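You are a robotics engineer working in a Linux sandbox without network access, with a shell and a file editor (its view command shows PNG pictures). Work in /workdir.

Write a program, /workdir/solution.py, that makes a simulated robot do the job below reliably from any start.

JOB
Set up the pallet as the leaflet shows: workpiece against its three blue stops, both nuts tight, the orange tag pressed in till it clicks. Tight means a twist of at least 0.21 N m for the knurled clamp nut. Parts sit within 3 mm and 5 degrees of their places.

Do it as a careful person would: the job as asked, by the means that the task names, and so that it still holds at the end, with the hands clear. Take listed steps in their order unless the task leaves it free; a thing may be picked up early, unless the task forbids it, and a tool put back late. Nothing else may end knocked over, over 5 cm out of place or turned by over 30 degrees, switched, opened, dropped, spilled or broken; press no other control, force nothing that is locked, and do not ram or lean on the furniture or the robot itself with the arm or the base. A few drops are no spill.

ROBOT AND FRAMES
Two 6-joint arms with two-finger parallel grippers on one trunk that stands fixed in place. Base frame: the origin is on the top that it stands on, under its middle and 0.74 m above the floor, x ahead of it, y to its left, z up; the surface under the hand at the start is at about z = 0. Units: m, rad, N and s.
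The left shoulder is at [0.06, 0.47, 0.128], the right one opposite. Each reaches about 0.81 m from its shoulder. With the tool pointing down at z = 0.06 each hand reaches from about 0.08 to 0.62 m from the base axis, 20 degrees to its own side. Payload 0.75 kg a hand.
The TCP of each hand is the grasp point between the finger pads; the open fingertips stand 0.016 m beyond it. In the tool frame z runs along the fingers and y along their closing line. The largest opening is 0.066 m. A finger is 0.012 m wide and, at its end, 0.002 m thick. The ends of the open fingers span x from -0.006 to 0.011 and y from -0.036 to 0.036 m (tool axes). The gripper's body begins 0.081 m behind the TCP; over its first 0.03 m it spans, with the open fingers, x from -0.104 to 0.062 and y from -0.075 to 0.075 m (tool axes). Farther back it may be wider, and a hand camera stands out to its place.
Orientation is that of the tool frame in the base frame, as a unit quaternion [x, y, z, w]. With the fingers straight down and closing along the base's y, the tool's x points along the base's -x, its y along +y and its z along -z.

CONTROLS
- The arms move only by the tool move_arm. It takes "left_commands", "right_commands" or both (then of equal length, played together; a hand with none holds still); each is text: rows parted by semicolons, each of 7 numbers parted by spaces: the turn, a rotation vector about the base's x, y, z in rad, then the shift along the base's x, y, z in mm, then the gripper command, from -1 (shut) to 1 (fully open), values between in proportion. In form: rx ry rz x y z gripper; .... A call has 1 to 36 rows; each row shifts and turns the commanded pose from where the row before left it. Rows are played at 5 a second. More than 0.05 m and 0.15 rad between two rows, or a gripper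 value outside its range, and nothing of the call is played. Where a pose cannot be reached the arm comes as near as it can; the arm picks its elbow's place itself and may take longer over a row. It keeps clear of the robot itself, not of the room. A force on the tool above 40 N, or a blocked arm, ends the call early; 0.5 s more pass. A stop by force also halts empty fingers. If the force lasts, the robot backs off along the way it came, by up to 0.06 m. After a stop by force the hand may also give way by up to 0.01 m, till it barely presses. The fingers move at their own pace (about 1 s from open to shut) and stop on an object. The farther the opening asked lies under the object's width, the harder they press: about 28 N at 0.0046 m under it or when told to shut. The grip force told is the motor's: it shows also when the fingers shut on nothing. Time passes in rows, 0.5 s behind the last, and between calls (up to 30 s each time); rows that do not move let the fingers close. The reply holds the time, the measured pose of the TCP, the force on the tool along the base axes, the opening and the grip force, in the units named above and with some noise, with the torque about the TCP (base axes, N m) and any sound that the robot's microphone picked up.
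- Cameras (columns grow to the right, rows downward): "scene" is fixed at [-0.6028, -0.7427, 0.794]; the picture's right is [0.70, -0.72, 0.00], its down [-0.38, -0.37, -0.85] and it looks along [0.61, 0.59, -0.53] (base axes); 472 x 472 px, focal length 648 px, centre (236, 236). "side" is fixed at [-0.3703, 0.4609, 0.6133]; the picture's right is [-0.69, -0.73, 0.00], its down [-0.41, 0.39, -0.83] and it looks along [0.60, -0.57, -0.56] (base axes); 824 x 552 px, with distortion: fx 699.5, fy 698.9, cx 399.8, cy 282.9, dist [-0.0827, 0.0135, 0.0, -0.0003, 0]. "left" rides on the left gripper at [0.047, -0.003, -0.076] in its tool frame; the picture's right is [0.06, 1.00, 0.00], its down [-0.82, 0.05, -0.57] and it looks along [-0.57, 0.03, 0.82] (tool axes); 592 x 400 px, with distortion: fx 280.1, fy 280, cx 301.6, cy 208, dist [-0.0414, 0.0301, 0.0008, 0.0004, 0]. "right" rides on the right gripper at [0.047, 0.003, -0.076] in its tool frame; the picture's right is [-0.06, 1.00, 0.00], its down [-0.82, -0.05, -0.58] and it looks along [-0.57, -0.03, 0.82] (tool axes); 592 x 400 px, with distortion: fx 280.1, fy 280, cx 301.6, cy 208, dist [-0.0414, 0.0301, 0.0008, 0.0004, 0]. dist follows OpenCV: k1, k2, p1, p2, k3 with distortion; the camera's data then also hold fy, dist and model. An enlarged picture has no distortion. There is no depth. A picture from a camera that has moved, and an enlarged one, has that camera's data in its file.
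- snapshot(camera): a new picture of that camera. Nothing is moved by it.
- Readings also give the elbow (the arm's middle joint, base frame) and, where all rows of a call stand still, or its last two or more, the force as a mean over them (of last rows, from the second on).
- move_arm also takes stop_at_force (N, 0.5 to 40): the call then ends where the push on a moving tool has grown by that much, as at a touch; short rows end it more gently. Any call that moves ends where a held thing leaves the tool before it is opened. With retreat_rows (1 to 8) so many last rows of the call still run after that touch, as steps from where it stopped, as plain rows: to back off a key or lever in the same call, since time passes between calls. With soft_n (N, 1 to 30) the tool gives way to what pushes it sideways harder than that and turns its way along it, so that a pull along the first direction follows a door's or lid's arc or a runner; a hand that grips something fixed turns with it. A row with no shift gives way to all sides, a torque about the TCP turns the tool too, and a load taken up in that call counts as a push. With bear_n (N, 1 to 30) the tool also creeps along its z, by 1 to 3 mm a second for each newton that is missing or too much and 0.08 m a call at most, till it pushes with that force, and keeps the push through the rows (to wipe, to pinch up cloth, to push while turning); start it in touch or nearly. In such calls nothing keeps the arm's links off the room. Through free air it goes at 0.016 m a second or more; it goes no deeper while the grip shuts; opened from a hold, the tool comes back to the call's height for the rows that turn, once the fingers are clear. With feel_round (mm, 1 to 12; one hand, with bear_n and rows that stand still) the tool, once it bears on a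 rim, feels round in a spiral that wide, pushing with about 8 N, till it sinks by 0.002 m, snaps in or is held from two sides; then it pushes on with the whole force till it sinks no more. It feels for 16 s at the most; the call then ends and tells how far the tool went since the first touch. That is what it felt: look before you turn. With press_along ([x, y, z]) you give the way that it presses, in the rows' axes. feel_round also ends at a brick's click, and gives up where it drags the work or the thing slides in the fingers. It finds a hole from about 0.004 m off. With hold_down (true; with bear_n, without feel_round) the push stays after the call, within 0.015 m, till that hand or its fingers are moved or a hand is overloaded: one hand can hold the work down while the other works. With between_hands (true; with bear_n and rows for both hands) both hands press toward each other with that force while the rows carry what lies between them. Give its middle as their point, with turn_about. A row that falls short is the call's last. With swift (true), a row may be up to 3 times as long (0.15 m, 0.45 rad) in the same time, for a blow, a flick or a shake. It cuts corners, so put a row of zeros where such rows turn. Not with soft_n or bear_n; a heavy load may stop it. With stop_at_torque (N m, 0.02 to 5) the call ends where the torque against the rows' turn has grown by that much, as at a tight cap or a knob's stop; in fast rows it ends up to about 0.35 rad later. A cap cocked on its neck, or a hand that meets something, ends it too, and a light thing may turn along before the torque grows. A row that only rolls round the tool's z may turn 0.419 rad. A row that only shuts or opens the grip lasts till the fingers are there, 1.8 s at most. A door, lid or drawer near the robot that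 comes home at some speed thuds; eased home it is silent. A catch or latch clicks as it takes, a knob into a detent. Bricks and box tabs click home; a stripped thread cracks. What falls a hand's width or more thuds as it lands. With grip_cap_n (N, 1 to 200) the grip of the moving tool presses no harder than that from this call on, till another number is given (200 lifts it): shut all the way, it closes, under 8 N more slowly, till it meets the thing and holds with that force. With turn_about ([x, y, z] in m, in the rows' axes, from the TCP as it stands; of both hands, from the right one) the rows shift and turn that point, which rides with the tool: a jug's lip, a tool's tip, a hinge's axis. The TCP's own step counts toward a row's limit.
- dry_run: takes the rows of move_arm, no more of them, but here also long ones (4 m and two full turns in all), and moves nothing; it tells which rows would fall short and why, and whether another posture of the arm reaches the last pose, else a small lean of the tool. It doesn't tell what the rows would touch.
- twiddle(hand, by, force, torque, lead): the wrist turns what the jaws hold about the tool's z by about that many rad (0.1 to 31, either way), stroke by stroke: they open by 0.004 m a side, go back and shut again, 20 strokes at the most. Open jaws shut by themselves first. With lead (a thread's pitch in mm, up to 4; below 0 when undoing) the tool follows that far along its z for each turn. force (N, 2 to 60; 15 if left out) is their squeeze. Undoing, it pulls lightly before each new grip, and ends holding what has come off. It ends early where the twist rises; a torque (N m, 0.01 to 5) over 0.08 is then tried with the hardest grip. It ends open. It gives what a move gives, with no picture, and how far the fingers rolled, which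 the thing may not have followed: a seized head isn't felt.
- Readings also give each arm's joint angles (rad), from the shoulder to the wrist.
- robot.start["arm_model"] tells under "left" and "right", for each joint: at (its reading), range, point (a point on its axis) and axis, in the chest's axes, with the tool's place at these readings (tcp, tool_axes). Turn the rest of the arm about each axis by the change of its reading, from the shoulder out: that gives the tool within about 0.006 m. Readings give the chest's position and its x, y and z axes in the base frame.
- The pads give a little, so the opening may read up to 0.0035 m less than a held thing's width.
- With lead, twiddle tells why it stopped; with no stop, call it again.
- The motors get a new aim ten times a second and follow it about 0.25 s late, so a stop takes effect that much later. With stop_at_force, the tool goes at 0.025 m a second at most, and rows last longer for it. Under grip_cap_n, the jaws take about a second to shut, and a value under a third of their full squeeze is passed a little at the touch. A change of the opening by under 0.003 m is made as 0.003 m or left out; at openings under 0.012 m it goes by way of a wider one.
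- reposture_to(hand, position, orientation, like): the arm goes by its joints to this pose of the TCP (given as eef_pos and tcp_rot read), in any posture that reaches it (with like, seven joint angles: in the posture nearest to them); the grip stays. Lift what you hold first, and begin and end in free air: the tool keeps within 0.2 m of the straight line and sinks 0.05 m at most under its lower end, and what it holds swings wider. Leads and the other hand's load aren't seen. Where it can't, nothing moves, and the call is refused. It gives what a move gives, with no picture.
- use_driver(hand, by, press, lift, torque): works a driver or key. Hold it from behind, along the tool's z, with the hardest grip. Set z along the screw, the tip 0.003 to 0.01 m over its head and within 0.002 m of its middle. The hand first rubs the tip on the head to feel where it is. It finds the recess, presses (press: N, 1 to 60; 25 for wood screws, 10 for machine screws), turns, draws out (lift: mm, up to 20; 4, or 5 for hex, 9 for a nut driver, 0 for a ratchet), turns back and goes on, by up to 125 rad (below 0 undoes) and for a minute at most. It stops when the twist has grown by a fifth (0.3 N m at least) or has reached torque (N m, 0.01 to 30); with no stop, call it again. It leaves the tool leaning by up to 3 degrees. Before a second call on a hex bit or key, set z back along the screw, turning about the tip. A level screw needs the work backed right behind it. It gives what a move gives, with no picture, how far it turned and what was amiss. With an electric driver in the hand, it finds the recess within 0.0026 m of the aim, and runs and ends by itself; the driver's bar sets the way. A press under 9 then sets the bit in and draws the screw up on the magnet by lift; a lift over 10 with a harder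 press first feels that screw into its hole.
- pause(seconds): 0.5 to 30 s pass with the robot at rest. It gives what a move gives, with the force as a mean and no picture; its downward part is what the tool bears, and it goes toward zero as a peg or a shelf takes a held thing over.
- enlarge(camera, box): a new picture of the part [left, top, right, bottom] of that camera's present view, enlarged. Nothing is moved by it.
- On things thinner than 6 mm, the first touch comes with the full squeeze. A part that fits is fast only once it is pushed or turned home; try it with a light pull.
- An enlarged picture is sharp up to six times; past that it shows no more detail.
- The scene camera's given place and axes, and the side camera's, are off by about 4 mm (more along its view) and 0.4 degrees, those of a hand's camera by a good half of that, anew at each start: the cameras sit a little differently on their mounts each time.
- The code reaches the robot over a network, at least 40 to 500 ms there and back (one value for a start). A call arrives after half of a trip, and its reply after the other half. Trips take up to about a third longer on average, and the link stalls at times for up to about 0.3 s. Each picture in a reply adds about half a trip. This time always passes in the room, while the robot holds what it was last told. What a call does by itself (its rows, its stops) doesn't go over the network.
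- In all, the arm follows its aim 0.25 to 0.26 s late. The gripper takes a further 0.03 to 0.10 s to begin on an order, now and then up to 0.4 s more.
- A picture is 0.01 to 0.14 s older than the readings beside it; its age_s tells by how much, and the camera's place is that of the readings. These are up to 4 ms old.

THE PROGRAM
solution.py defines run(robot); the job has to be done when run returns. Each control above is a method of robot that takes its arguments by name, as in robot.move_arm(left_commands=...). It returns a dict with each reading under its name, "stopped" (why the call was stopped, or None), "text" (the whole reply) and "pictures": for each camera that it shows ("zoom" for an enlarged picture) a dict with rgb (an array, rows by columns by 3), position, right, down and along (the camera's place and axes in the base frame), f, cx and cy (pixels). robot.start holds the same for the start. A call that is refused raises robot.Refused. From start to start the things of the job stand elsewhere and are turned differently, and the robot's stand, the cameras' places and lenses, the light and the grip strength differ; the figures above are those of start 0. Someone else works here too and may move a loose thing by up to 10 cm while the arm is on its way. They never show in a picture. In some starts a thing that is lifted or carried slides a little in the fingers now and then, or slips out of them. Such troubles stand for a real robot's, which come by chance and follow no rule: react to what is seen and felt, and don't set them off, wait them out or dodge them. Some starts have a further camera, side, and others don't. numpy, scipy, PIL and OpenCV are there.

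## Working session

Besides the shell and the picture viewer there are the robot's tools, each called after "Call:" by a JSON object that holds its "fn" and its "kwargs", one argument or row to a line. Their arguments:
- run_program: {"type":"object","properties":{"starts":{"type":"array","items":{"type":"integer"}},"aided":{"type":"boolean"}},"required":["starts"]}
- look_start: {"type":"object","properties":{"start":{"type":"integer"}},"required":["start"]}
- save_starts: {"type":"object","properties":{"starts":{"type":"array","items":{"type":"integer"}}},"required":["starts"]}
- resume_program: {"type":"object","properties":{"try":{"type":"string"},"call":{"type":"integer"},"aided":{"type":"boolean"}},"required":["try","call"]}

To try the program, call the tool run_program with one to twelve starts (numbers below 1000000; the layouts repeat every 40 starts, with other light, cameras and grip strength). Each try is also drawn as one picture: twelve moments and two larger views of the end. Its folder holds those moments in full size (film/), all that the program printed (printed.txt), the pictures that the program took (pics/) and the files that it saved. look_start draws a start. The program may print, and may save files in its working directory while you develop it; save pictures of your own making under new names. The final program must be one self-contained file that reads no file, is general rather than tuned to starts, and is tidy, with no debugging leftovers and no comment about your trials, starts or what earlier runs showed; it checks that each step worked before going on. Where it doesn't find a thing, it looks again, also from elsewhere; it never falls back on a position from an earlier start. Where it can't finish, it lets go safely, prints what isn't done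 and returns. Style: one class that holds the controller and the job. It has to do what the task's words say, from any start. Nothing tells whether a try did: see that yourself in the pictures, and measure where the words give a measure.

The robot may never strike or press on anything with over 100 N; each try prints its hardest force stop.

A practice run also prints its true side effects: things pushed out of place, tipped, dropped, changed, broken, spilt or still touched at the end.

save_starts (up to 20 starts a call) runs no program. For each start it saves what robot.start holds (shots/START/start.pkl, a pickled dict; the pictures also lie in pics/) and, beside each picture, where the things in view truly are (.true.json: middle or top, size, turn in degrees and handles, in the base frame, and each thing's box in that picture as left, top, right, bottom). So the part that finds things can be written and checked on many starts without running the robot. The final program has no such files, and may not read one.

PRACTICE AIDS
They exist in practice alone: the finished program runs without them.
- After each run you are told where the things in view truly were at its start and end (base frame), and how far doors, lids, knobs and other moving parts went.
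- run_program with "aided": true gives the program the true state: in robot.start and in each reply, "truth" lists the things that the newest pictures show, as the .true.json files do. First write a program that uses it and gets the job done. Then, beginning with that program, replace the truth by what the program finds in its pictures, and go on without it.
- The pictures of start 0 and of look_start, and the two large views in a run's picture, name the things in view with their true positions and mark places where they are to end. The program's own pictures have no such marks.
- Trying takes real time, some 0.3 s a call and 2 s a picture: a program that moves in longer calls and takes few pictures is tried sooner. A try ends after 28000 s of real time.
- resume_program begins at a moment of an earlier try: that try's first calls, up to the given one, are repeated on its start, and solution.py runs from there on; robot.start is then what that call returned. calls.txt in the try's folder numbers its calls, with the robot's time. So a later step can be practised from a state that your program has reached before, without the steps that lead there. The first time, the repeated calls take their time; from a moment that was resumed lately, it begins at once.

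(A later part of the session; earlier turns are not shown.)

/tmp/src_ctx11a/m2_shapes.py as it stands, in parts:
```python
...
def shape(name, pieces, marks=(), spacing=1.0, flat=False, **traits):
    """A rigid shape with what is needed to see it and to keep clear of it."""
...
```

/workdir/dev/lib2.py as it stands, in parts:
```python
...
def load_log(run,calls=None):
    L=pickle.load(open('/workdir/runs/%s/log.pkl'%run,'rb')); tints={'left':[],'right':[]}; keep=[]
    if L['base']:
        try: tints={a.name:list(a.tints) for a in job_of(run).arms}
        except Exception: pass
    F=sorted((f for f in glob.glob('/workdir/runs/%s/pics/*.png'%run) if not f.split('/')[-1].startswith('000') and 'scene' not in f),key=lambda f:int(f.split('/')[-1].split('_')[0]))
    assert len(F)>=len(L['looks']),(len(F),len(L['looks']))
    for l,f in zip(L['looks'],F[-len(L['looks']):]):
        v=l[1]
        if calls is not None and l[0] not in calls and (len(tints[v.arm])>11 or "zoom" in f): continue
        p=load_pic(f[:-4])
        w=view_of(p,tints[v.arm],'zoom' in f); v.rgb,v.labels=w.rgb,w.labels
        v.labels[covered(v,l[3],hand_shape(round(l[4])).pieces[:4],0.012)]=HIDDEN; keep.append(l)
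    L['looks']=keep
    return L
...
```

Call:
{"fn": "run_program", "kwargs": {
  "starts": [52,53,54,55,56,57,58,59,60,61,62,63]
}}

```text
start 52: the program ran to its end; ended at 1414 s after 890 calls; force stops 0; side effects: none; picture: runs/048_start52/film.png
truly, at the start (base frame, m): grid pallet middle [0.145, -0.04, 0.047], turned -90.0 degrees; rest pad middle [0.106, 0.221, 0.022], turned -90.0 degrees; rest pad middle [0.106, 0.175, 0.022], turned -90.0 degrees; rest pad middle [0.03, 0.176, 0.013], turned -5.0 degrees; stop pin middle [0.278, 0.246, 0.022], turned -127.0 degrees; stop pin middle [0.198, 0.175, 0.031], turned -90.0 degrees; stop pin middle [0.245, 0.073, 0.008], turned 179.0 degrees; heel post middle [0.306, 0.208, 0.009], turned -88.0 degrees; heel post middle [0.244, 0.175, 0.038], turned -90.0 degrees; datum ball middle [0.152, 0.221, 0.031], turned -90.0 degrees; datum ball middle [0.152, 0.175, 0.031], turned -90.0 degrees; aluminium workpiece middle [0.258, -0.295, 0.025], turned -103.0 degrees; strap clamp middle [0.166, -0.252, 0.019], turned -103.0 degrees; thick washer middle [0.106, -0.205, 0.023], turned -103.0 degrees; strap clamp middle [0.157, -0.291, 0.019], turned -103.0 degrees; thick washer middle [0.082, -0.306, 0.023], turned -103.0 degrees
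truly, at the end (base frame, m): grid pallet middle [0.145, -0.04, 0.047], turned -90.0 degrees; rest pad middle [0.145, -0.01, 0.025], turned 15.0 degrees; rest pad middle [0.175, -0.04, 0.026], turned 75.0 degrees; rest pad middle [0.145, -0.07, 0.025], turned -55.0 degrees; stop pin middle [0.205, -0.07, 0.035], turned -36.0 degrees; stop pin middle [0.205, -0.01, 0.035], turned 56.0 degrees; stop pin middle [0.175, 0.02, 0.035], turned -58.0 degrees; heel post middle [0.085, -0.01, 0.042], turned -37.0 degrees; heel post middle [0.085, -0.07, 0.042], turned 180.0 degrees; datum ball middle [0.085, 0.05, 0.035], turned -85.0 degrees; datum ball middle [0.205, -0.13, 0.035], turned 124.0 degrees; aluminium workpiece middle [0.168, -0.038, 0.05], turned -90.0 degrees; strap clamp middle [0.114, -0.069, 0.068], turned -90.0 degrees; thick washer middle [0.115, -0.069, 0.077], turned -42.0 degrees; strap clamp middle [0.114, -0.01, 0.068], turned -90.0 degrees; thick washer middle [0.115, -0.01, 0.077], turned 25.0 degrees
carry out: left arm: stopped in row 18 (left hand): the held thing left the tool; the commanded pose is now the measured one
recover: the rest pad has slipped out
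carry out: right arm: stopped in row 6 (right hand): the held thing left the tool; the commanded pose is now the measured one
recover: the nut has slipped out
The pallet is set up.

start 53: the program ran to its end; ended at 1257 s after 773 calls; force stops 0; side effects: none; picture: runs/048_start53/film.png
truly, at the start (base frame, m): grid pallet middle [0.145, -0.04, 0.047], turned -90.0 degrees; rest pad middle [0.106, 0.221, 0.022], turned -90.0 degrees; rest pad middle [0.106, 0.175, 0.022], turned -90.0 degrees; rest pad middle [0.106, 0.129, 0.022], turned -90.0 degrees; stop pin middle [0.198, 0.221, 0.031], turned -90.0 degrees; stop pin middle [0.198, 0.175, 0.031], turned -90.0 degrees; stop pin middle [0.255, 0.077, 0.008], turned 177.0 degrees; heel post middle [0.25, 0.252, 0.03], turned 126.0 degrees; heel post middle [0.201, 0.098, 0.03], turned 27.0 degrees; datum ball middle [0.07, 0.223, 0.022], turned 8.0 degrees; datum ball middle [0.152, 0.175, 0.031], turned -90.0 degrees; aluminium workpiece middle [0.2, -0.242, 0.025], turned -86.0 degrees; strap clamp middle [0.1, -0.229, 0.019], turned -86.0 degrees; thick washer middle [0.029, -0.202, 0.023], turned -86.0 degrees; strap clamp middle [0.103, -0.269, 0.019], turned -86.0 degrees; thick washer middle [0.036, -0.306, 0.023], turned -86.0 degrees
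truly, at the end (base frame, m): grid pallet middle [0.145, -0.04, 0.047], turned -90.0 degrees; rest pad middle [0.145, -0.07, 0.025], turned 164.0 degrees; rest pad middle [0.145, -0.01, 0.025], turned 143.0 degrees; rest pad middle [0.175, -0.04, 0.026], turned 150.0 degrees; stop pin middle [0.205, -0.07, 0.035], turned 34.0 degrees; stop pin middle [0.205, -0.01, 0.035], turned 34.0 degrees; stop pin middle [0.175, 0.02, 0.035], turned -33.0 degrees; heel post middle [0.085, -0.01, 0.042], turned 15.0 degrees; heel post middle [0.085, -0.07, 0.042], turned -20.0 degrees; datum ball middle [0.205, -0.13, 0.035], turned -84.0 degrees; datum ball middle [0.085, 0.05, 0.035], turned 70.0 degrees; aluminium workpiece middle [0.168, -0.038, 0.05], turned -90.0 degrees; strap clamp middle [0.114, -0.07, 0.068], turned -90.0 degrees; thick washer middle [0.115, -0.07, 0.077], turned -36.0 degrees; strap clamp middle [0.114, -0.01, 0.068], turned -90.0 degrees; thick washer middle [0.114, -0.01, 0.077], turned -46.0 degrees
carry out: the strap is not where it was
The pallet is set up.

start 54: the program ran to its end; ended at 1349 s after 897 calls; force stops 0; side effects: none; picture: runs/048_start54/film.png
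truly, at the start (base frame, m): grid pallet middle [0.196, -0.031, 0.047], turned 11.0 degrees; rest pad middle [0.126, 0.213, 0.022], turned -93.0 degrees; rest pad middle [0.124, 0.167, 0.022], turned -93.0 degrees; rest pad middle [0.122, 0.121, 0.022], turned -93.0 degrees; stop pin middle [0.215, 0.255, 0.022], turned -57.0 degrees; stop pin middle [0.216, 0.163, 0.031], turned -93.0 degrees; stop pin middle [0.214, 0.117, 0.031], turned -93.0 degrees; heel post middle [0.179, 0.253, 0.03], turned -44.0 degrees; heel post middle [0.262, 0.16, 0.038], turned -93.0 degrees; datum ball middle [0.252, 0.255, 0.022], turned -8.0 degrees; datum ball middle [0.17, 0.165, 0.031], turned -93.0 degrees; aluminium workpiece middle [0.223, -0.3, 0.025], turned -112.0 degrees; strap clamp middle [0.139, -0.245, 0.019], turned -112.0 degrees; thick washer middle [0.086, -0.19, 0.023], turned -112.0 degrees; strap clamp middle [0.124, -0.283, 0.019], turned -112.0 degrees; thick washer middle [0.048, -0.287, 0.023], turned -112.0 degrees
truly, at the end (base frame, m): grid pallet middle [0.196, -0.031, 0.047], turned 11.0 degrees; rest pad middle [0.225, -0.026, 0.025], turned 69.0 degrees; rest pad middle [0.166, -0.037, 0.025], turned -96.0 degrees; rest pad middle [0.19, -0.002, 0.026], turned 65.0 degrees; stop pin middle [0.214, 0.034, 0.035], turned -174.0 degrees; stop pin middle [0.155, 0.022, 0.035], turned 179.0 degrees; stop pin middle [0.131, -0.013, 0.035], turned 44.0 degrees; heel post middle [0.178, -0.096, 0.042], turned 136.0 degrees; heel post middle [0.237, -0.084, 0.042], turned 114.0 degrees; datum ball middle [0.273, 0.045, 0.035], turned 78.0 degrees; datum ball middle [0.119, -0.107, 0.035], turned 45.0 degrees; aluminium workpiece middle [0.189,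 -0.009, 0.05], turned 10.0 degrees; strap clamp middle [0.232, -0.056, 0.068], turned 11.0 degrees; thick washer middle [0.231, -0.055, 0.077], turned -89.0 degrees; strap clamp middle [0.172, -0.067, 0.068], turned 11.0 degrees; thick washer middle [0.172, -0.066, 0.077], turned -104.0 degrees
carry out: left arm: stopped in row 6 (left hand): the held thing left the tool; the commanded pose is now the measured one
recover: the stop pin has slipped out
carry out: left arm: stopped in row 6 (left hand): the held thing left the tool; the commanded pose is now the measured one
recover: the stop pin has slipped out
The pallet is set up.

start 55: the program ran to its end; ended at 1387 s after 790 calls; force stops 0; side effects: none; picture: runs/048_start55/film.png
truly, at the start (base frame, m): grid pallet middle [0.145, -0.04, 0.047], turned -90.0 degrees; rest pad middle [0.106, 0.221, 0.022], turned -90.0 degrees; rest pad middle [0.106, 0.175, 0.022], turned -90.0 degrees; rest pad middle [0.106, 0.129, 0.022], turned -90.0 degrees; stop pin middle [0.278, 0.171, 0.022], turned -34.0 degrees; stop pin middle [0.198, 0.175, 0.031], turned -90.0 degrees; stop pin middle [0.198, 0.129, 0.031], turned -90.0 degrees; heel post middle [0.244, 0.221, 0.038], turned -90.0 degrees; heel post middle [0.244, 0.175, 0.038], turned -90.0 degrees; datum ball middle [0.16, 0.254, 0.022], turned -75.0 degrees; datum ball middle [0.152, 0.175, 0.031], turned -90.0 degrees; aluminium workpiece middle [0.206, -0.318, 0.025], turned -102.0 degrees; strap clamp middle [0.115, -0.252, 0.019], turned -96.0 degrees; thick washer middle [0.05, -0.213, 0.023], turned -96.0 degrees; strap clamp middle [0.111, -0.292, 0.019], turned -96.0 degrees; thick washer middle [0.039, -0.316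, 0.023], turned -96.0 degrees
truly, at the end (base frame, m): grid pallet middle [0.145, -0.04, 0.047], turned -90.0 degrees; rest pad middle [0.145, -0.07, 0.025], turned 155.0 degrees; rest pad middle [0.145, -0.01, 0.025], turned -174.0 degrees; rest pad middle [0.175, -0.04, 0.026], turned 81.0 degrees; stop pin middle [0.175, 0.02, 0.035], turned -57.0 degrees; stop pin middle [0.205, -0.07, 0.035], turned 118.0 degrees; stop pin middle [0.205, -0.01, 0.035], turned 23.0 degrees; heel post middle [0.085, -0.01, 0.042], turned 156.0 degrees; heel post middle [0.085, -0.07, 0.042], turned -174.0 degrees; datum ball middle [0.085, 0.05, 0.035], turned -23.0 degrees; datum ball middle [0.205, -0.13, 0.035], turned 131.0 degrees; aluminium workpiece middle [0.168, -0.037, 0.05], turned -91.0 degrees; strap clamp middle [0.114, -0.07, 0.068], turned -90.0 degrees; thick washer middle [0.115, -0.07, 0.077], turned -123.0 degrees; strap clamp middle [0.114, -0.01, 0.068], turned -90.0 degrees; thick washer middle [0.115, -0.009, 0.077], turned 100.0 degrees
The pallet is set up.

start 56: the program ran to its end; ended at 1049 s after 763 calls; force stops 0; side effects: none; picture: runs/048_start56/film.png
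truly, at the start (base frame, m): grid pallet middle [0.145, -0.04, 0.047], turned -90.0 degrees; rest pad middle [0.106, 0.221, 0.022], turned -90.0 degrees; rest pad middle [0.106, 0.175, 0.022], turned -90.0 degrees; rest pad middle [0.106, 0.129, 0.022], turned -90.0 degrees; stop pin middle [0.207, 0.254, 0.022], turned 101.0 degrees; stop pin middle [0.198, 0.175, 0.031], turned -90.0 degrees; stop pin middle [0.198, 0.129, 0.031], turned -90.0 degrees; heel post middle [0.227, 0.097, 0.03], turned -121.0 degrees; heel post middle [0.244, 0.175, 0.038], turned -90.0 degrees; datum ball middle [0.071, 0.228, 0.022], turned 0.0 degrees; datum ball middle [0.152, 0.175, 0.031], turned -90.0 degrees; aluminium workpiece middle [0.257, -0.253, 0.025], turned -80.0 degrees; strap clamp middle [0.156, -0.25, 0.019], turned -80.0 degrees; thick washer middle [0.083, -0.231, 0.023], turned -80.0 degrees; strap clamp middle [0.163, -0.29, 0.019], turned -80.0 degrees; thick washer middle [0.101, -0.333, 0.023], turned -80.0 degrees
truly, at the end (base frame, m): grid pallet middle [0.145, -0.04, 0.047], turned -90.0 degrees; rest pad middle [0.145, -0.07, 0.025], turned 11.0 degrees; rest pad middle [0.145, -0.01, 0.025], turned 173.0 degrees; rest pad middle [0.175, -0.04, 0.026], turned 94.0 degrees; stop pin middle [0.175, 0.02, 0.035], turned 52.0 degrees; stop pin middle [0.205, -0.07, 0.035], turned 44.0 degrees; stop pin middle [0.205, -0.01, 0.035], turned -12.0 degrees; heel post middle [0.085, -0.07, 0.042], turned 147.0 degrees; heel post middle [0.085, -0.01, 0.042], turned -66.0 degrees; datum ball middle [0.085, 0.05, 0.035], turned 120.0 degrees; datum ball middle [0.205, -0.13, 0.035], turned 67.0 degrees; aluminium workpiece middle [0.168, -0.038, 0.05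], turned -91.0 degrees; strap clamp middle [0.114, -0.01, 0.068], turned -90.0 degrees; thick washer middle [0.114, -0.07, 0.077], turned 68.0 degrees; strap clamp middle [0.114, -0.07, 0.068], turned -90.0 degrees; thick washer middle [0.115, -0.01, 0.077], turned 179.0 degrees
carry out: something is in the way of the left hand
The pallet is set up.

start 57: the program ran to its end; ended at 1273 s after 888 calls; force stops 0; side effects: none; picture: runs/048_start57/film.png
truly, at the start (base frame, m): grid pallet middle [0.145, -0.04, 0.047], turned -90.0 degrees; rest pad middle [0.106, 0.221, 0.022], turned -90.0 degrees; rest pad middle [0.106, 0.175, 0.022], turned -90.0 degrees; rest pad middle [0.099, 0.086, 0.01], turned -135.0 degrees; stop pin middle [0.139, 0.253, 0.022], turned 29.0 degrees; stop pin middle [0.247, 0.075, 0.008], turned 22.0 degrees; stop pin middle [0.198, 0.129, 0.031], turned -90.0 degrees; heel post middle [0.072, 0.254, 0.03], turned -168.0 degrees; heel post middle [0.244, 0.175, 0.038], turned -90.0 degrees; datum ball middle [0.24, 0.253, 0.022], turned -136.0 degrees; datum ball middle [0.152, 0.175, 0.031], turned -90.0 degrees; aluminium workpiece middle [0.267, -0.25, 0.025], turned -89.0 degrees; strap clamp middle [0.168, -0.231, 0.019], turned -89.0 degrees; thick washer middle [0.098, -0.2, 0.023], turned -89.0 degrees; strap clamp middle [0.168, -0.271, 0.019], turned -89.0 degrees; thick washer middle [0.099, -0.304, 0.023], turned -89.0 degrees
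truly, at the end (base frame, m): grid pallet middle [0.145, -0.04, 0.047], turned -90.0 degrees; rest pad middle [0.145, -0.01, 0.025], turned -28.0 degrees; rest pad middle [0.175, -0.04, 0.026], turned 155.0 degrees; rest pad middle [0.145, -0.07, 0.025], turned -15.0 degrees; stop pin middle [0.205, -0.07, 0.035], turned -156.0 degrees; stop pin middle [0.175, 0.02, 0.035], turned 156.0 degrees; stop pin middle [0.205, -0.01, 0.035], turned 11.0 degrees; heel post middle [0.085, -0.01, 0.042], turned -92.0 degrees; heel post middle [0.085, -0.07, 0.042], turned 178.0 degrees; datum ball middle [0.085, 0.05, 0.035], turned 18.0 degrees; datum ball middle [0.205, -0.13, 0.035], turned 136.0 degrees; aluminium workpiece middle [0.168, -0.038, 0.05], turned -91.0 degrees; strap clamp middle [0.114, -0.07, 0.068], turned -90.0 degrees; thick washer middle [0.115, -0.07, 0.077], turned -59.0 degrees; strap clamp middle [0.114, -0.01, 0.068], turned -90.0 degrees; thick washer middle [0.115, -0.01, 0.077], turned 175.0 degrees
carry out: left arm: stopped in row 11 (left hand): the held thing left the tool; the commanded pose is now the measured one
recover: the rest pad has slipped out
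carry out: left arm: stopped in row 12 (left hand): the held thing left the tool; the commanded pose is now the measured one
recover: the stop pin has slipped out
The pallet is set up.

start 58: the program ran to its end; ended at 1242 s after 878 calls; force stops 0; side effects: none; picture: runs/048_start58/film.png
truly, at the start (base frame, m): grid pallet middle [0.145, -0.04, 0.047], turned -90.0 degrees; rest pad middle [0.106, 0.221, 0.022], turned -90.0 degrees; rest pad middle [0.106, 0.175, 0.022], turned -90.0 degrees; rest pad middle [0.01, 0.118, 0.009], turned 128.0 degrees; stop pin middle [0.235, 0.275, 0.008], turned 179.0 degrees; stop pin middle [0.249, 0.083, 0.008], turned 33.0 degrees; stop pin middle [0.198, 0.129, 0.031], turned -90.0 degrees; heel post middle [0.244, 0.221, 0.038], turned -90.0 degrees; heel post middle [0.244, 0.175, 0.038], turned -90.0 degrees; datum ball middle [0.28, 0.146, 0.022], turned -74.0 degrees; datum ball middle [0.152, 0.175, 0.031], turned -90.0 degrees; aluminium workpiece middle [0.266, -0.286, 0.025], turned 88.0 degrees; strap clamp middle [0.177, -0.238, 0.019], turned -94.0 degrees; thick washer middle [0.11, -0.202, 0.023], turned -94.0 degrees; strap clamp middle [0.174, -0.278, 0.019], turned -94.0 degrees; thick washer middle [0.103, -0.306, 0.023], turned -94.0 degrees
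truly, at the end (base frame, m): grid pallet middle [0.145, -0.04, 0.047], turned -90.0 degrees; rest pad middle [0.145, -0.01, 0.025], turned 175.0 degrees; rest pad middle [0.175, -0.04, 0.026], turned 65.0 degrees; rest pad middle [0.145, -0.07, 0.025], turned -57.0 degrees; stop pin middle [0.205, -0.07, 0.035], turned -147.0 degrees; stop pin middle [0.175, 0.02, 0.035], turned -57.0 degrees; stop pin middle [0.205, -0.01, 0.035], turned 33.0 degrees; heel post middle [0.085, -0.01, 0.042], turned 130.0 degrees; heel post middle [0.085, -0.07, 0.042], turned -144.0 degrees; datum ball middle [0.205, -0.13, 0.035], turned 26.0 degrees; datum ball middle [0.085, 0.05, 0.035], turned 57.0 degrees; aluminium workpiece middle [0.168, -0.037, 0.05], turned -90.0 degrees; strap clamp middle [0.114, -0.07, 0.068], turned -91.0 degrees; thick washer middle [0.115, -0.069, 0.077], turned 159.0 degrees; strap clamp middle [0.114, -0.01, 0.068], turned -90.0 degrees; thick washer middle [0.115, -0.01, 0.077], turned 180.0 degrees
The pallet is set up.

start 59: the program ran to its end; ended at 1112 s after 826 calls; force stops 0; side effects: none; picture: runs/048_start59/film.png
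truly, at the start (base frame, m): grid pallet middle [0.145, -0.04, 0.047], turned -90.0 degrees; rest pad middle [0.106, 0.221, 0.022], turned -90.0 degrees; rest pad middle [0.106, 0.175, 0.022], turned -90.0 degrees; rest pad middle [0.106, 0.129, 0.022], turned -90.0 degrees; stop pin middle [0.168, 0.253, 0.022], turned -111.0 degrees; stop pin middle [0.21, 0.097, 0.022], turned -167.0 degrees; stop pin middle [0.245, 0.098, 0.022], turned -163.0 degrees; heel post middle [0.265, 0.282, 0.009], turned 175.0 degrees; heel post middle [0.244, 0.175, 0.038], turned -90.0 degrees; datum ball middle [0.152, 0.221, 0.031], turned -90.0 degrees; datum ball middle [0.152, 0.175, 0.031], turned -90.0 degrees; aluminium workpiece middle [0.247, -0.256, 0.025], turned -94.0 degrees; strap clamp middle [0.149, -0.229, 0.019], turned -94.0 degrees; thick washer middle [0.083, -0.192, 0.023], turned -94.0 degrees; strap clamp middle [0.146, -0.269, 0.019], turned -94.0 degrees; thick washer middle [0.075, -0.296, 0.023], turned -94.0 degrees
truly, at the end (base frame, m): grid pallet middle [0.145, -0.04, 0.047], turned -90.0 degrees; rest pad middle [0.145, -0.07, 0.025], turned 12.0 degrees; rest pad middle [0.145, -0.01, 0.025], turned -173.0 degrees; rest pad middle [0.175, -0.04, 0.026], turned 55.0 degrees; stop pin middle [0.175, 0.02, 0.035], turned -150.0 degrees; stop pin middle [0.205, -0.07, 0.035], turned -168.0 degrees; stop pin middle [0.205, -0.01, 0.035], turned 171.0 degrees; heel post middle [0.085, -0.01, 0.042], turned -80.0 degrees; heel post middle [0.085, -0.07, 0.042], turned 148.0 degrees; datum ball middle [0.085, 0.05, 0.035], turned -41.0 degrees; datum ball middle [0.205, -0.13, 0.035], turned 132.0 degrees; aluminium workpiece middle [0.168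, -0.038, 0.05], turned -90.0 degrees; strap clamp middle [0.114, -0.01, 0.068], turned -89.0 degrees; thick washer middle [0.115, -0.069, 0.077], turned -170.0 degrees; strap clamp middle [0.114, -0.069, 0.068], turned -90.0 degrees; thick washer middle [0.115, -0.01, 0.077], turned -111.0 degrees
The pallet is set up.

start 60: the program ran to its end; ended at 1139 s after 837 calls; force stops 0; side effects: none; picture: runs/048_start60/film.png
truly, at the start (base frame, m): grid pallet middle [0.145, -0.04, 0.047], turned -90.0 degrees; rest pad middle [0.077, 0.239, 0.022], turned -84.0 degrees; rest pad middle [0.082, 0.193, 0.022], turned -84.0 degrees; rest pad middle [0.087, 0.148, 0.022], turned -84.0 degrees; stop pin middle [0.168, 0.249, 0.031], turned -84.0 degrees; stop pin middle [0.173, 0.203, 0.031], turned -84.0 degrees; stop pin middle [0.199, 0.1, 0.022], turned 131.0 degrees; heel post middle [0.278, 0.164, 0.03], turned 120.0 degrees; heel post middle [0.219, 0.208, 0.038], turned -84.0 degrees; datum ball middle [0.274, 0.111, 0.022], turned -1.0 degrees; datum ball middle [0.127, 0.198, 0.031], turned -84.0 degrees; aluminium workpiece middle [0.262, -0.259, 0.025], turned -84.0 degrees; strap clamp middle [0.161, -0.251, 0.019], turned -84.0 degrees; thick washer middle [0.089, -0.226, 0.023], turned -84.0 degrees; strap clamp middle [0.166, -0.29, 0.019], turned -84.0 degrees; thick washer middle [0.101, -0.33, 0.023], turned -84.0 degrees
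truly, at the end (base frame, m): grid pallet middle [0.145, -0.04, 0.047], turned -90.0 degrees; rest pad middle [0.145, -0.07, 0.025], turned 14.0 degrees; rest pad middle [0.145, -0.01, 0.025], turned -164.0 degrees; rest pad middle [0.175, -0.04, 0.026], turned 94.0 degrees; stop pin middle [0.205, -0.07, 0.035], turned 101.0 degrees; stop pin middle [0.205, -0.01, 0.035], turned 101.0 degrees; stop pin middle [0.175, 0.02, 0.035], turned 38.0 degrees; heel post middle [0.085, -0.07, 0.042], turned 143.0 degrees; heel post middle [0.085, -0.01, 0.042], turned 178.0 degrees; datum ball middle [0.205, -0.13, 0.035], turned -90.0 degrees; datum ball middle [0.085, 0.05, 0.035], turned 130.0 degrees; aluminium workpiece middle [0.168, -0.038, 0.05], turned -90.0 degrees; strap clamp middle [0.114, -0.07, 0.068], turned -90.0 degrees; thick washer middle [0.115, -0.069, 0.077], turned -162.0 degrees; strap clamp middle [0.114, -0.01, 0.068], turned -90.0 degrees; thick washer middle [0.114, -0.01, 0.077], turned -166.0 degrees
carry out: left arm: stopped in row 5 (left hand): the held thing left the tool; the commanded pose is now the measured one
recover: the stop pin has slipped out
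carry out: left arm: stopped in row 4 (left hand): the held thing left the tool; the commanded pose is now the measured one
recover: the heel post has slipped out
The pallet is set up.

start 61: the program ran to its end; ended at 1211 s after 813 calls; force stops 0; side effects: none; picture: runs/048_start61/film.png
truly, at the start (base frame, m): grid pallet middle [0.145, -0.04, 0.047], turned -90.0 degrees; rest pad middle [0.087, 0.234, 0.022], turned -84.0 degrees; rest pad middle [0.092, 0.188, 0.022], turned -84.0 degrees; rest pad middle [0.097, 0.142, 0.022], turned -84.0 degrees; stop pin middle [0.28, 0.228, 0.022], turned 161.0 degrees; stop pin middle [0.229, 0.107, 0.008], turned 6.0 degrees; stop pin middle [0.188, 0.152, 0.031], turned -84.0 degrees; heel post middle [0.28, 0.173, 0.03], turned -56.0 degrees; heel post middle [0.229, 0.203, 0.038], turned -84.0 degrees; datum ball middle [0.133, 0.239, 0.031], turned -84.0 degrees; datum ball middle [0.137, 0.193, 0.031], turned -84.0 degrees; aluminium workpiece middle [0.259, -0.253, 0.025], turned -79.0 degrees; strap clamp middle [0.158, -0.252, 0.019], turned -79.0 degrees; thick washer middle [0.084, -0.234, 0.023], turned -79.0 degrees; strap clamp middle [0.165, -0.291, 0.019], turned -79.0 degrees; thick washer middle [0.104, -0.336, 0.023], turned -79.0 degrees
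truly, at the end (base frame, m): grid pallet middle [0.145, -0.04, 0.047], turned -90.0 degrees; rest pad middle [0.145, -0.07, 0.025], turned 35.0 degrees; rest pad middle [0.145, -0.01, 0.025], turned 169.0 degrees; rest pad middle [0.175, -0.04, 0.026], turned 50.0 degrees; stop pin middle [0.205, -0.07, 0.035], turned -79.0 degrees; stop pin middle [0.175, 0.021, 0.035], turned -79.0 degrees; stop pin middle [0.205, -0.01, 0.035], turned 11.0 degrees; heel post middle [0.085, -0.07, 0.042], turned -128.0 degrees; heel post middle [0.085, -0.01, 0.042], turned -61.0 degrees; datum ball middle [0.085, 0.05, 0.035], turned -61.0 degrees; datum ball middle [0.205, -0.13, 0.035], turned 44.0 degrees; aluminium workpiece middle [0.168, -0.037, 0.05], turned -90.0 degrees; strap clamp middle [0.114, -0.069, 0.068], turned -90.0 degrees; thick washer middle [0.115, -0.07, 0.077], turned -16.0 degrees; strap clamp middle [0.114, -0.01, 0.068], turned -90.0 degrees; thick washer middle [0.115, -0.01, 0.077], turned 94.0 degrees
carry out: the workpiece does not sit right
carry out: the washer has swung in the fingers
The pallet is set up.

start 62: the program ran to its end; ended at 1124 s after 810 calls; force stops 0; side effects: none; picture: runs/048_start62/film.png
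truly, at the start (base frame, m): grid pallet middle [0.145, -0.04, 0.047], turned -90.0 degrees; rest pad middle [0.071, 0.255, 0.013], turned 110.0 degrees; rest pad middle [0.106, 0.175, 0.022], turned -90.0 degrees; rest pad middle [0.106, 0.129, 0.022], turned -90.0 degrees; stop pin middle [0.097, 0.095, 0.022], turned -117.0 degrees; stop pin middle [0.198, 0.175, 0.031], turned -90.0 degrees; stop pin middle [0.198, 0.129, 0.031], turned -90.0 degrees; heel post middle [0.212, 0.095, 0.03], turned -175.0 degrees; heel post middle [0.244, 0.175, 0.038], turned -90.0 degrees; datum ball middle [0.163, 0.096, 0.022], turned 153.0 degrees; datum ball middle [0.24, 0.058, 0.008], turned 10.0 degrees; aluminium workpiece middle [0.256, -0.262, 0.025], turned -85.0 degrees; strap clamp middle [0.156, -0.25, 0.019], turned -85.0 degrees; thick washer middle [0.084, -0.224, 0.023], turned -85.0 degrees; strap clamp middle [0.159, -0.29, 0.019], turned -85.0 degrees; thick washer middle [0.093, -0.328, 0.023], turned -85.0 degrees
truly, at the end (base frame, m): grid pallet middle [0.145, -0.04, 0.047], turned -90.0 degrees; rest pad middle [0.145, -0.07, 0.025], turned -147.0 degrees; rest pad middle [0.145, -0.01, 0.025], turned 157.0 degrees; rest pad middle [0.175, -0.04, 0.026], turned 136.0 degrees; stop pin middle [0.175, 0.02, 0.035], turned -106.0 degrees; stop pin middle [0.205, -0.07, 0.035], turned 50.0 degrees; stop pin middle [0.205, -0.01, 0.035], turned 51.0 degrees; heel post middle [0.085, -0.07, 0.042], turned 89.0 degrees; heel post middle [0.085, -0.01, 0.042], turned 13.0 degrees; datum ball middle [0.205, -0.13, 0.035], turned 11.0 degrees; datum ball middle [0.085, 0.05, 0.035], turned -28.0 degrees; aluminium workpiece middle [0.168, -0.038,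 0.05], turned -90.0 degrees; strap clamp middle [0.114, -0.009, 0.068], turned -90.0 degrees; thick washer middle [0.115, -0.07, 0.077], turned 31.0 degrees; strap clamp middle [0.114, -0.07, 0.068], turned -90.0 degrees; thick washer middle [0.115, -0.01, 0.077], turned 169.0 degrees
The pallet is set up.

start 63: the program ran to its end; ended at 1352 s after 862 calls; force stops 0; side effects: none; picture: runs/048_start63/film.png
truly, at the start (base frame, m): grid pallet middle [0.19, -0.025, 0.047], turned 2.0 degrees; rest pad middle [0.192, 0.255, 0.013], turned 134.0 degrees; rest pad middle [0.106, 0.175, 0.022], turned -90.0 degrees; rest pad middle [0.253, 0.068, 0.013], turned -111.0 degrees; stop pin middle [0.071, 0.216, 0.022], turned 160.0 degrees; stop pin middle [0.198, 0.175, 0.031], turned -90.0 degrees; stop pin middle [0.198, 0.129, 0.031], turned -90.0 degrees; heel post middle [0.244, 0.221, 0.038], turned -90.0 degrees; heel post middle [0.212, 0.097, 0.03], turned 93.0 degrees; datum ball middle [0.136, 0.275, 0.008], turned -179.0 degrees; datum ball middle [0.152, 0.175, 0.031], turned -90.0 degrees; aluminium workpiece middle [0.216, -0.277, 0.025], turned -97.0 degrees; strap clamp middle [0.166, -0.207, 0.019], turned -4.0 degrees; thick washer middle [0.056, -0.205, 0.023], turned -97.0 degrees; strap clamp middle [0.115, -0.285, 0.019], turned -97.0 degrees; thick washer middle [0.043, -0.308, 0.023], turned -97.0 degrees
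truly, at the end (base frame, m): grid pallet middle [0.19, -0.025, 0.047], turned 2.0 degrees; rest pad middle [0.16, -0.026, 0.025], turned -71.0 degrees; rest pad middle [0.189, 0.005, 0.026], turned 162.0 degrees; rest pad middle [0.22, -0.024, 0.025], turned 118.0 degrees; stop pin middle [0.129, 0.003, 0.035], turned -88.0 degrees; stop pin middle [0.218, 0.036, 0.035], turned -120.0 degrees; stop pin middle [0.158, 0.034, 0.035], turned 148.0 degrees; heel post middle [0.162, -0.086, 0.042], turned 84.0 degrees; heel post middle [0.222, -0.084, 0.042], turned 121.0 degrees; datum ball middle [0.102, -0.088, 0.035], turned 121.0 degrees; datum ball middle [0.278, 0.038, 0.035], turned -19.0 degrees; aluminium workpiece middle [0.187, -0.002, 0.05], turned 1.0 degrees; strap clamp middle [0.221, -0.055, 0.068], turned 2.0 degrees; thick washer middle [0.22, -0.054, 0.077], turned -123.0 degrees; strap clamp middle [0.16, -0.057, 0.068], turned 2.0 degrees; thick washer middle [0.161, -0.056, 0.077], turned -50.0 degrees
carry out: the rest pad is not where it was
The pallet is set up.
```

```bash
cd /workdir; ls runs/048_start52 runs/048_start52/film; ls runs/048_start52/pics | tail -24 | grep png; tail -32 runs/048_start52/calls.txt | cut -c1-170
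```

```text
runs/048_start52:
calls.txt
film
film.png
pics
printed.txt
solution.py

runs/048_start52/film:
00_0s.png
01_40s.png
02_97s.png
03_144s.png
04_211s.png
05_338s.png
06_473s.png
07_724s.png
08_848s.png
09_994s.png
10_1227s.png
11_1414s.png
923_zoom.png
926_right.png
927_zoom.png
929_right.png
930_zoom.png
937_right.png
938_zoom.png
940_right.png
942_right.png
944_right.png
946_right.png
948_right.png
859 1359.0 s snapshot
860 1360.5 s move_arm
861 1362.8 s move_arm
862 1365.3 s move_arm
863 1367.0 s move_arm
864 1367.2 s enlarge
865 1368.4 s move_arm
866 1370.3 s move_arm
867 1370.5 s snapshot
868 1370.8 s enlarge
869 1375.3 s move_arm
870 1375.5 s snapshot
871 1375.8 s enlarge
872 1377.2 s move_arm
873 1379.1 s move_arm
874 1380.8 s move_arm
875 1383.1 s move_arm
876 1385.0 s move_arm
877 1386.3 s move_arm
878 1386.5 s snapshot
879 1386.8 s enlarge
880 1393.0 s move_arm
881 1393.2 s snapshot
882 1396.7 s move_arm
883 1396.8 s snapshot
884 1400.5 s move_arm
885 1400.7 s snapshot
886 1404.1 s move_arm
887 1404.5 s snapshot
888 1407.3 s move_arm
889 1407.5 s snapshot
890 1413.4 s move_arm
```

```bash
cd /workdir && cat > dev/ends.py <<'EOF'
"""Contact sheet of a batch's ends: an audit view cropped round the pallet, and the last close-up of the tag."""
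import sys,glob,os,json,re,numpy as np,cv2
run=sys.argv[1]; tiles=[]
for d in sorted(glob.glob(f'/workdir/runs/{run}_start*'),key=lambda d:int(d.split('start')[1])):
    P=sorted(glob.glob(d+'/pics/*.png'),key=lambda f:int(os.path.basename(f).split('_')[0]))
    z=[f for f in P if 'zoom' in f][-1]; after=P[P.index(z)+1:] or P[-1:]
    def orange(f):
        im=cv2.imread(f).astype(int); b,g,r=im[...,0],im[...,1],im[...,2]
        m=(r>1.25*g)&(g>1.35*b)&(r>70); return m
    f=max(after,key=lambda f:orange(f).sum()); im=cv2.imread(f); ys,xs=np.nonzero(orange(f))
    cx,cy=(np.median(xs),np.median(ys)) if len(xs) else (296,120)
    x0=int(np.clip(cx-140,0,592-280)); y0=int(np.clip(cy-105,0,400-210))
    a=im[y0:y0+210,x0:x0+280].copy(); b=cv2.imread(z); h,w=b.shape[:2]
    b=cv2.resize(b[:,w//2-h//3:w//2+h//3],(140,210),interpolation=cv2.INTER_AREA)
    t=np.hstack([a,b]); cv2.putText(t,d.split('start')[1],(4,18),0,.6,(0,255,255),2); tiles.append(t)
while len(tiles)%3: tiles.append(tiles[0]*0)
out=f'/tmp/ends_{run}.png'
if os.path.exists(out): os.remove(out)
cv2.imwrite(out,np.vstack([np.hstack(tiles[i:i+3]) for i in range(0,len(tiles),3)]))
EOF
python3 dev/ends.py 048
```

```text
(no output)
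```

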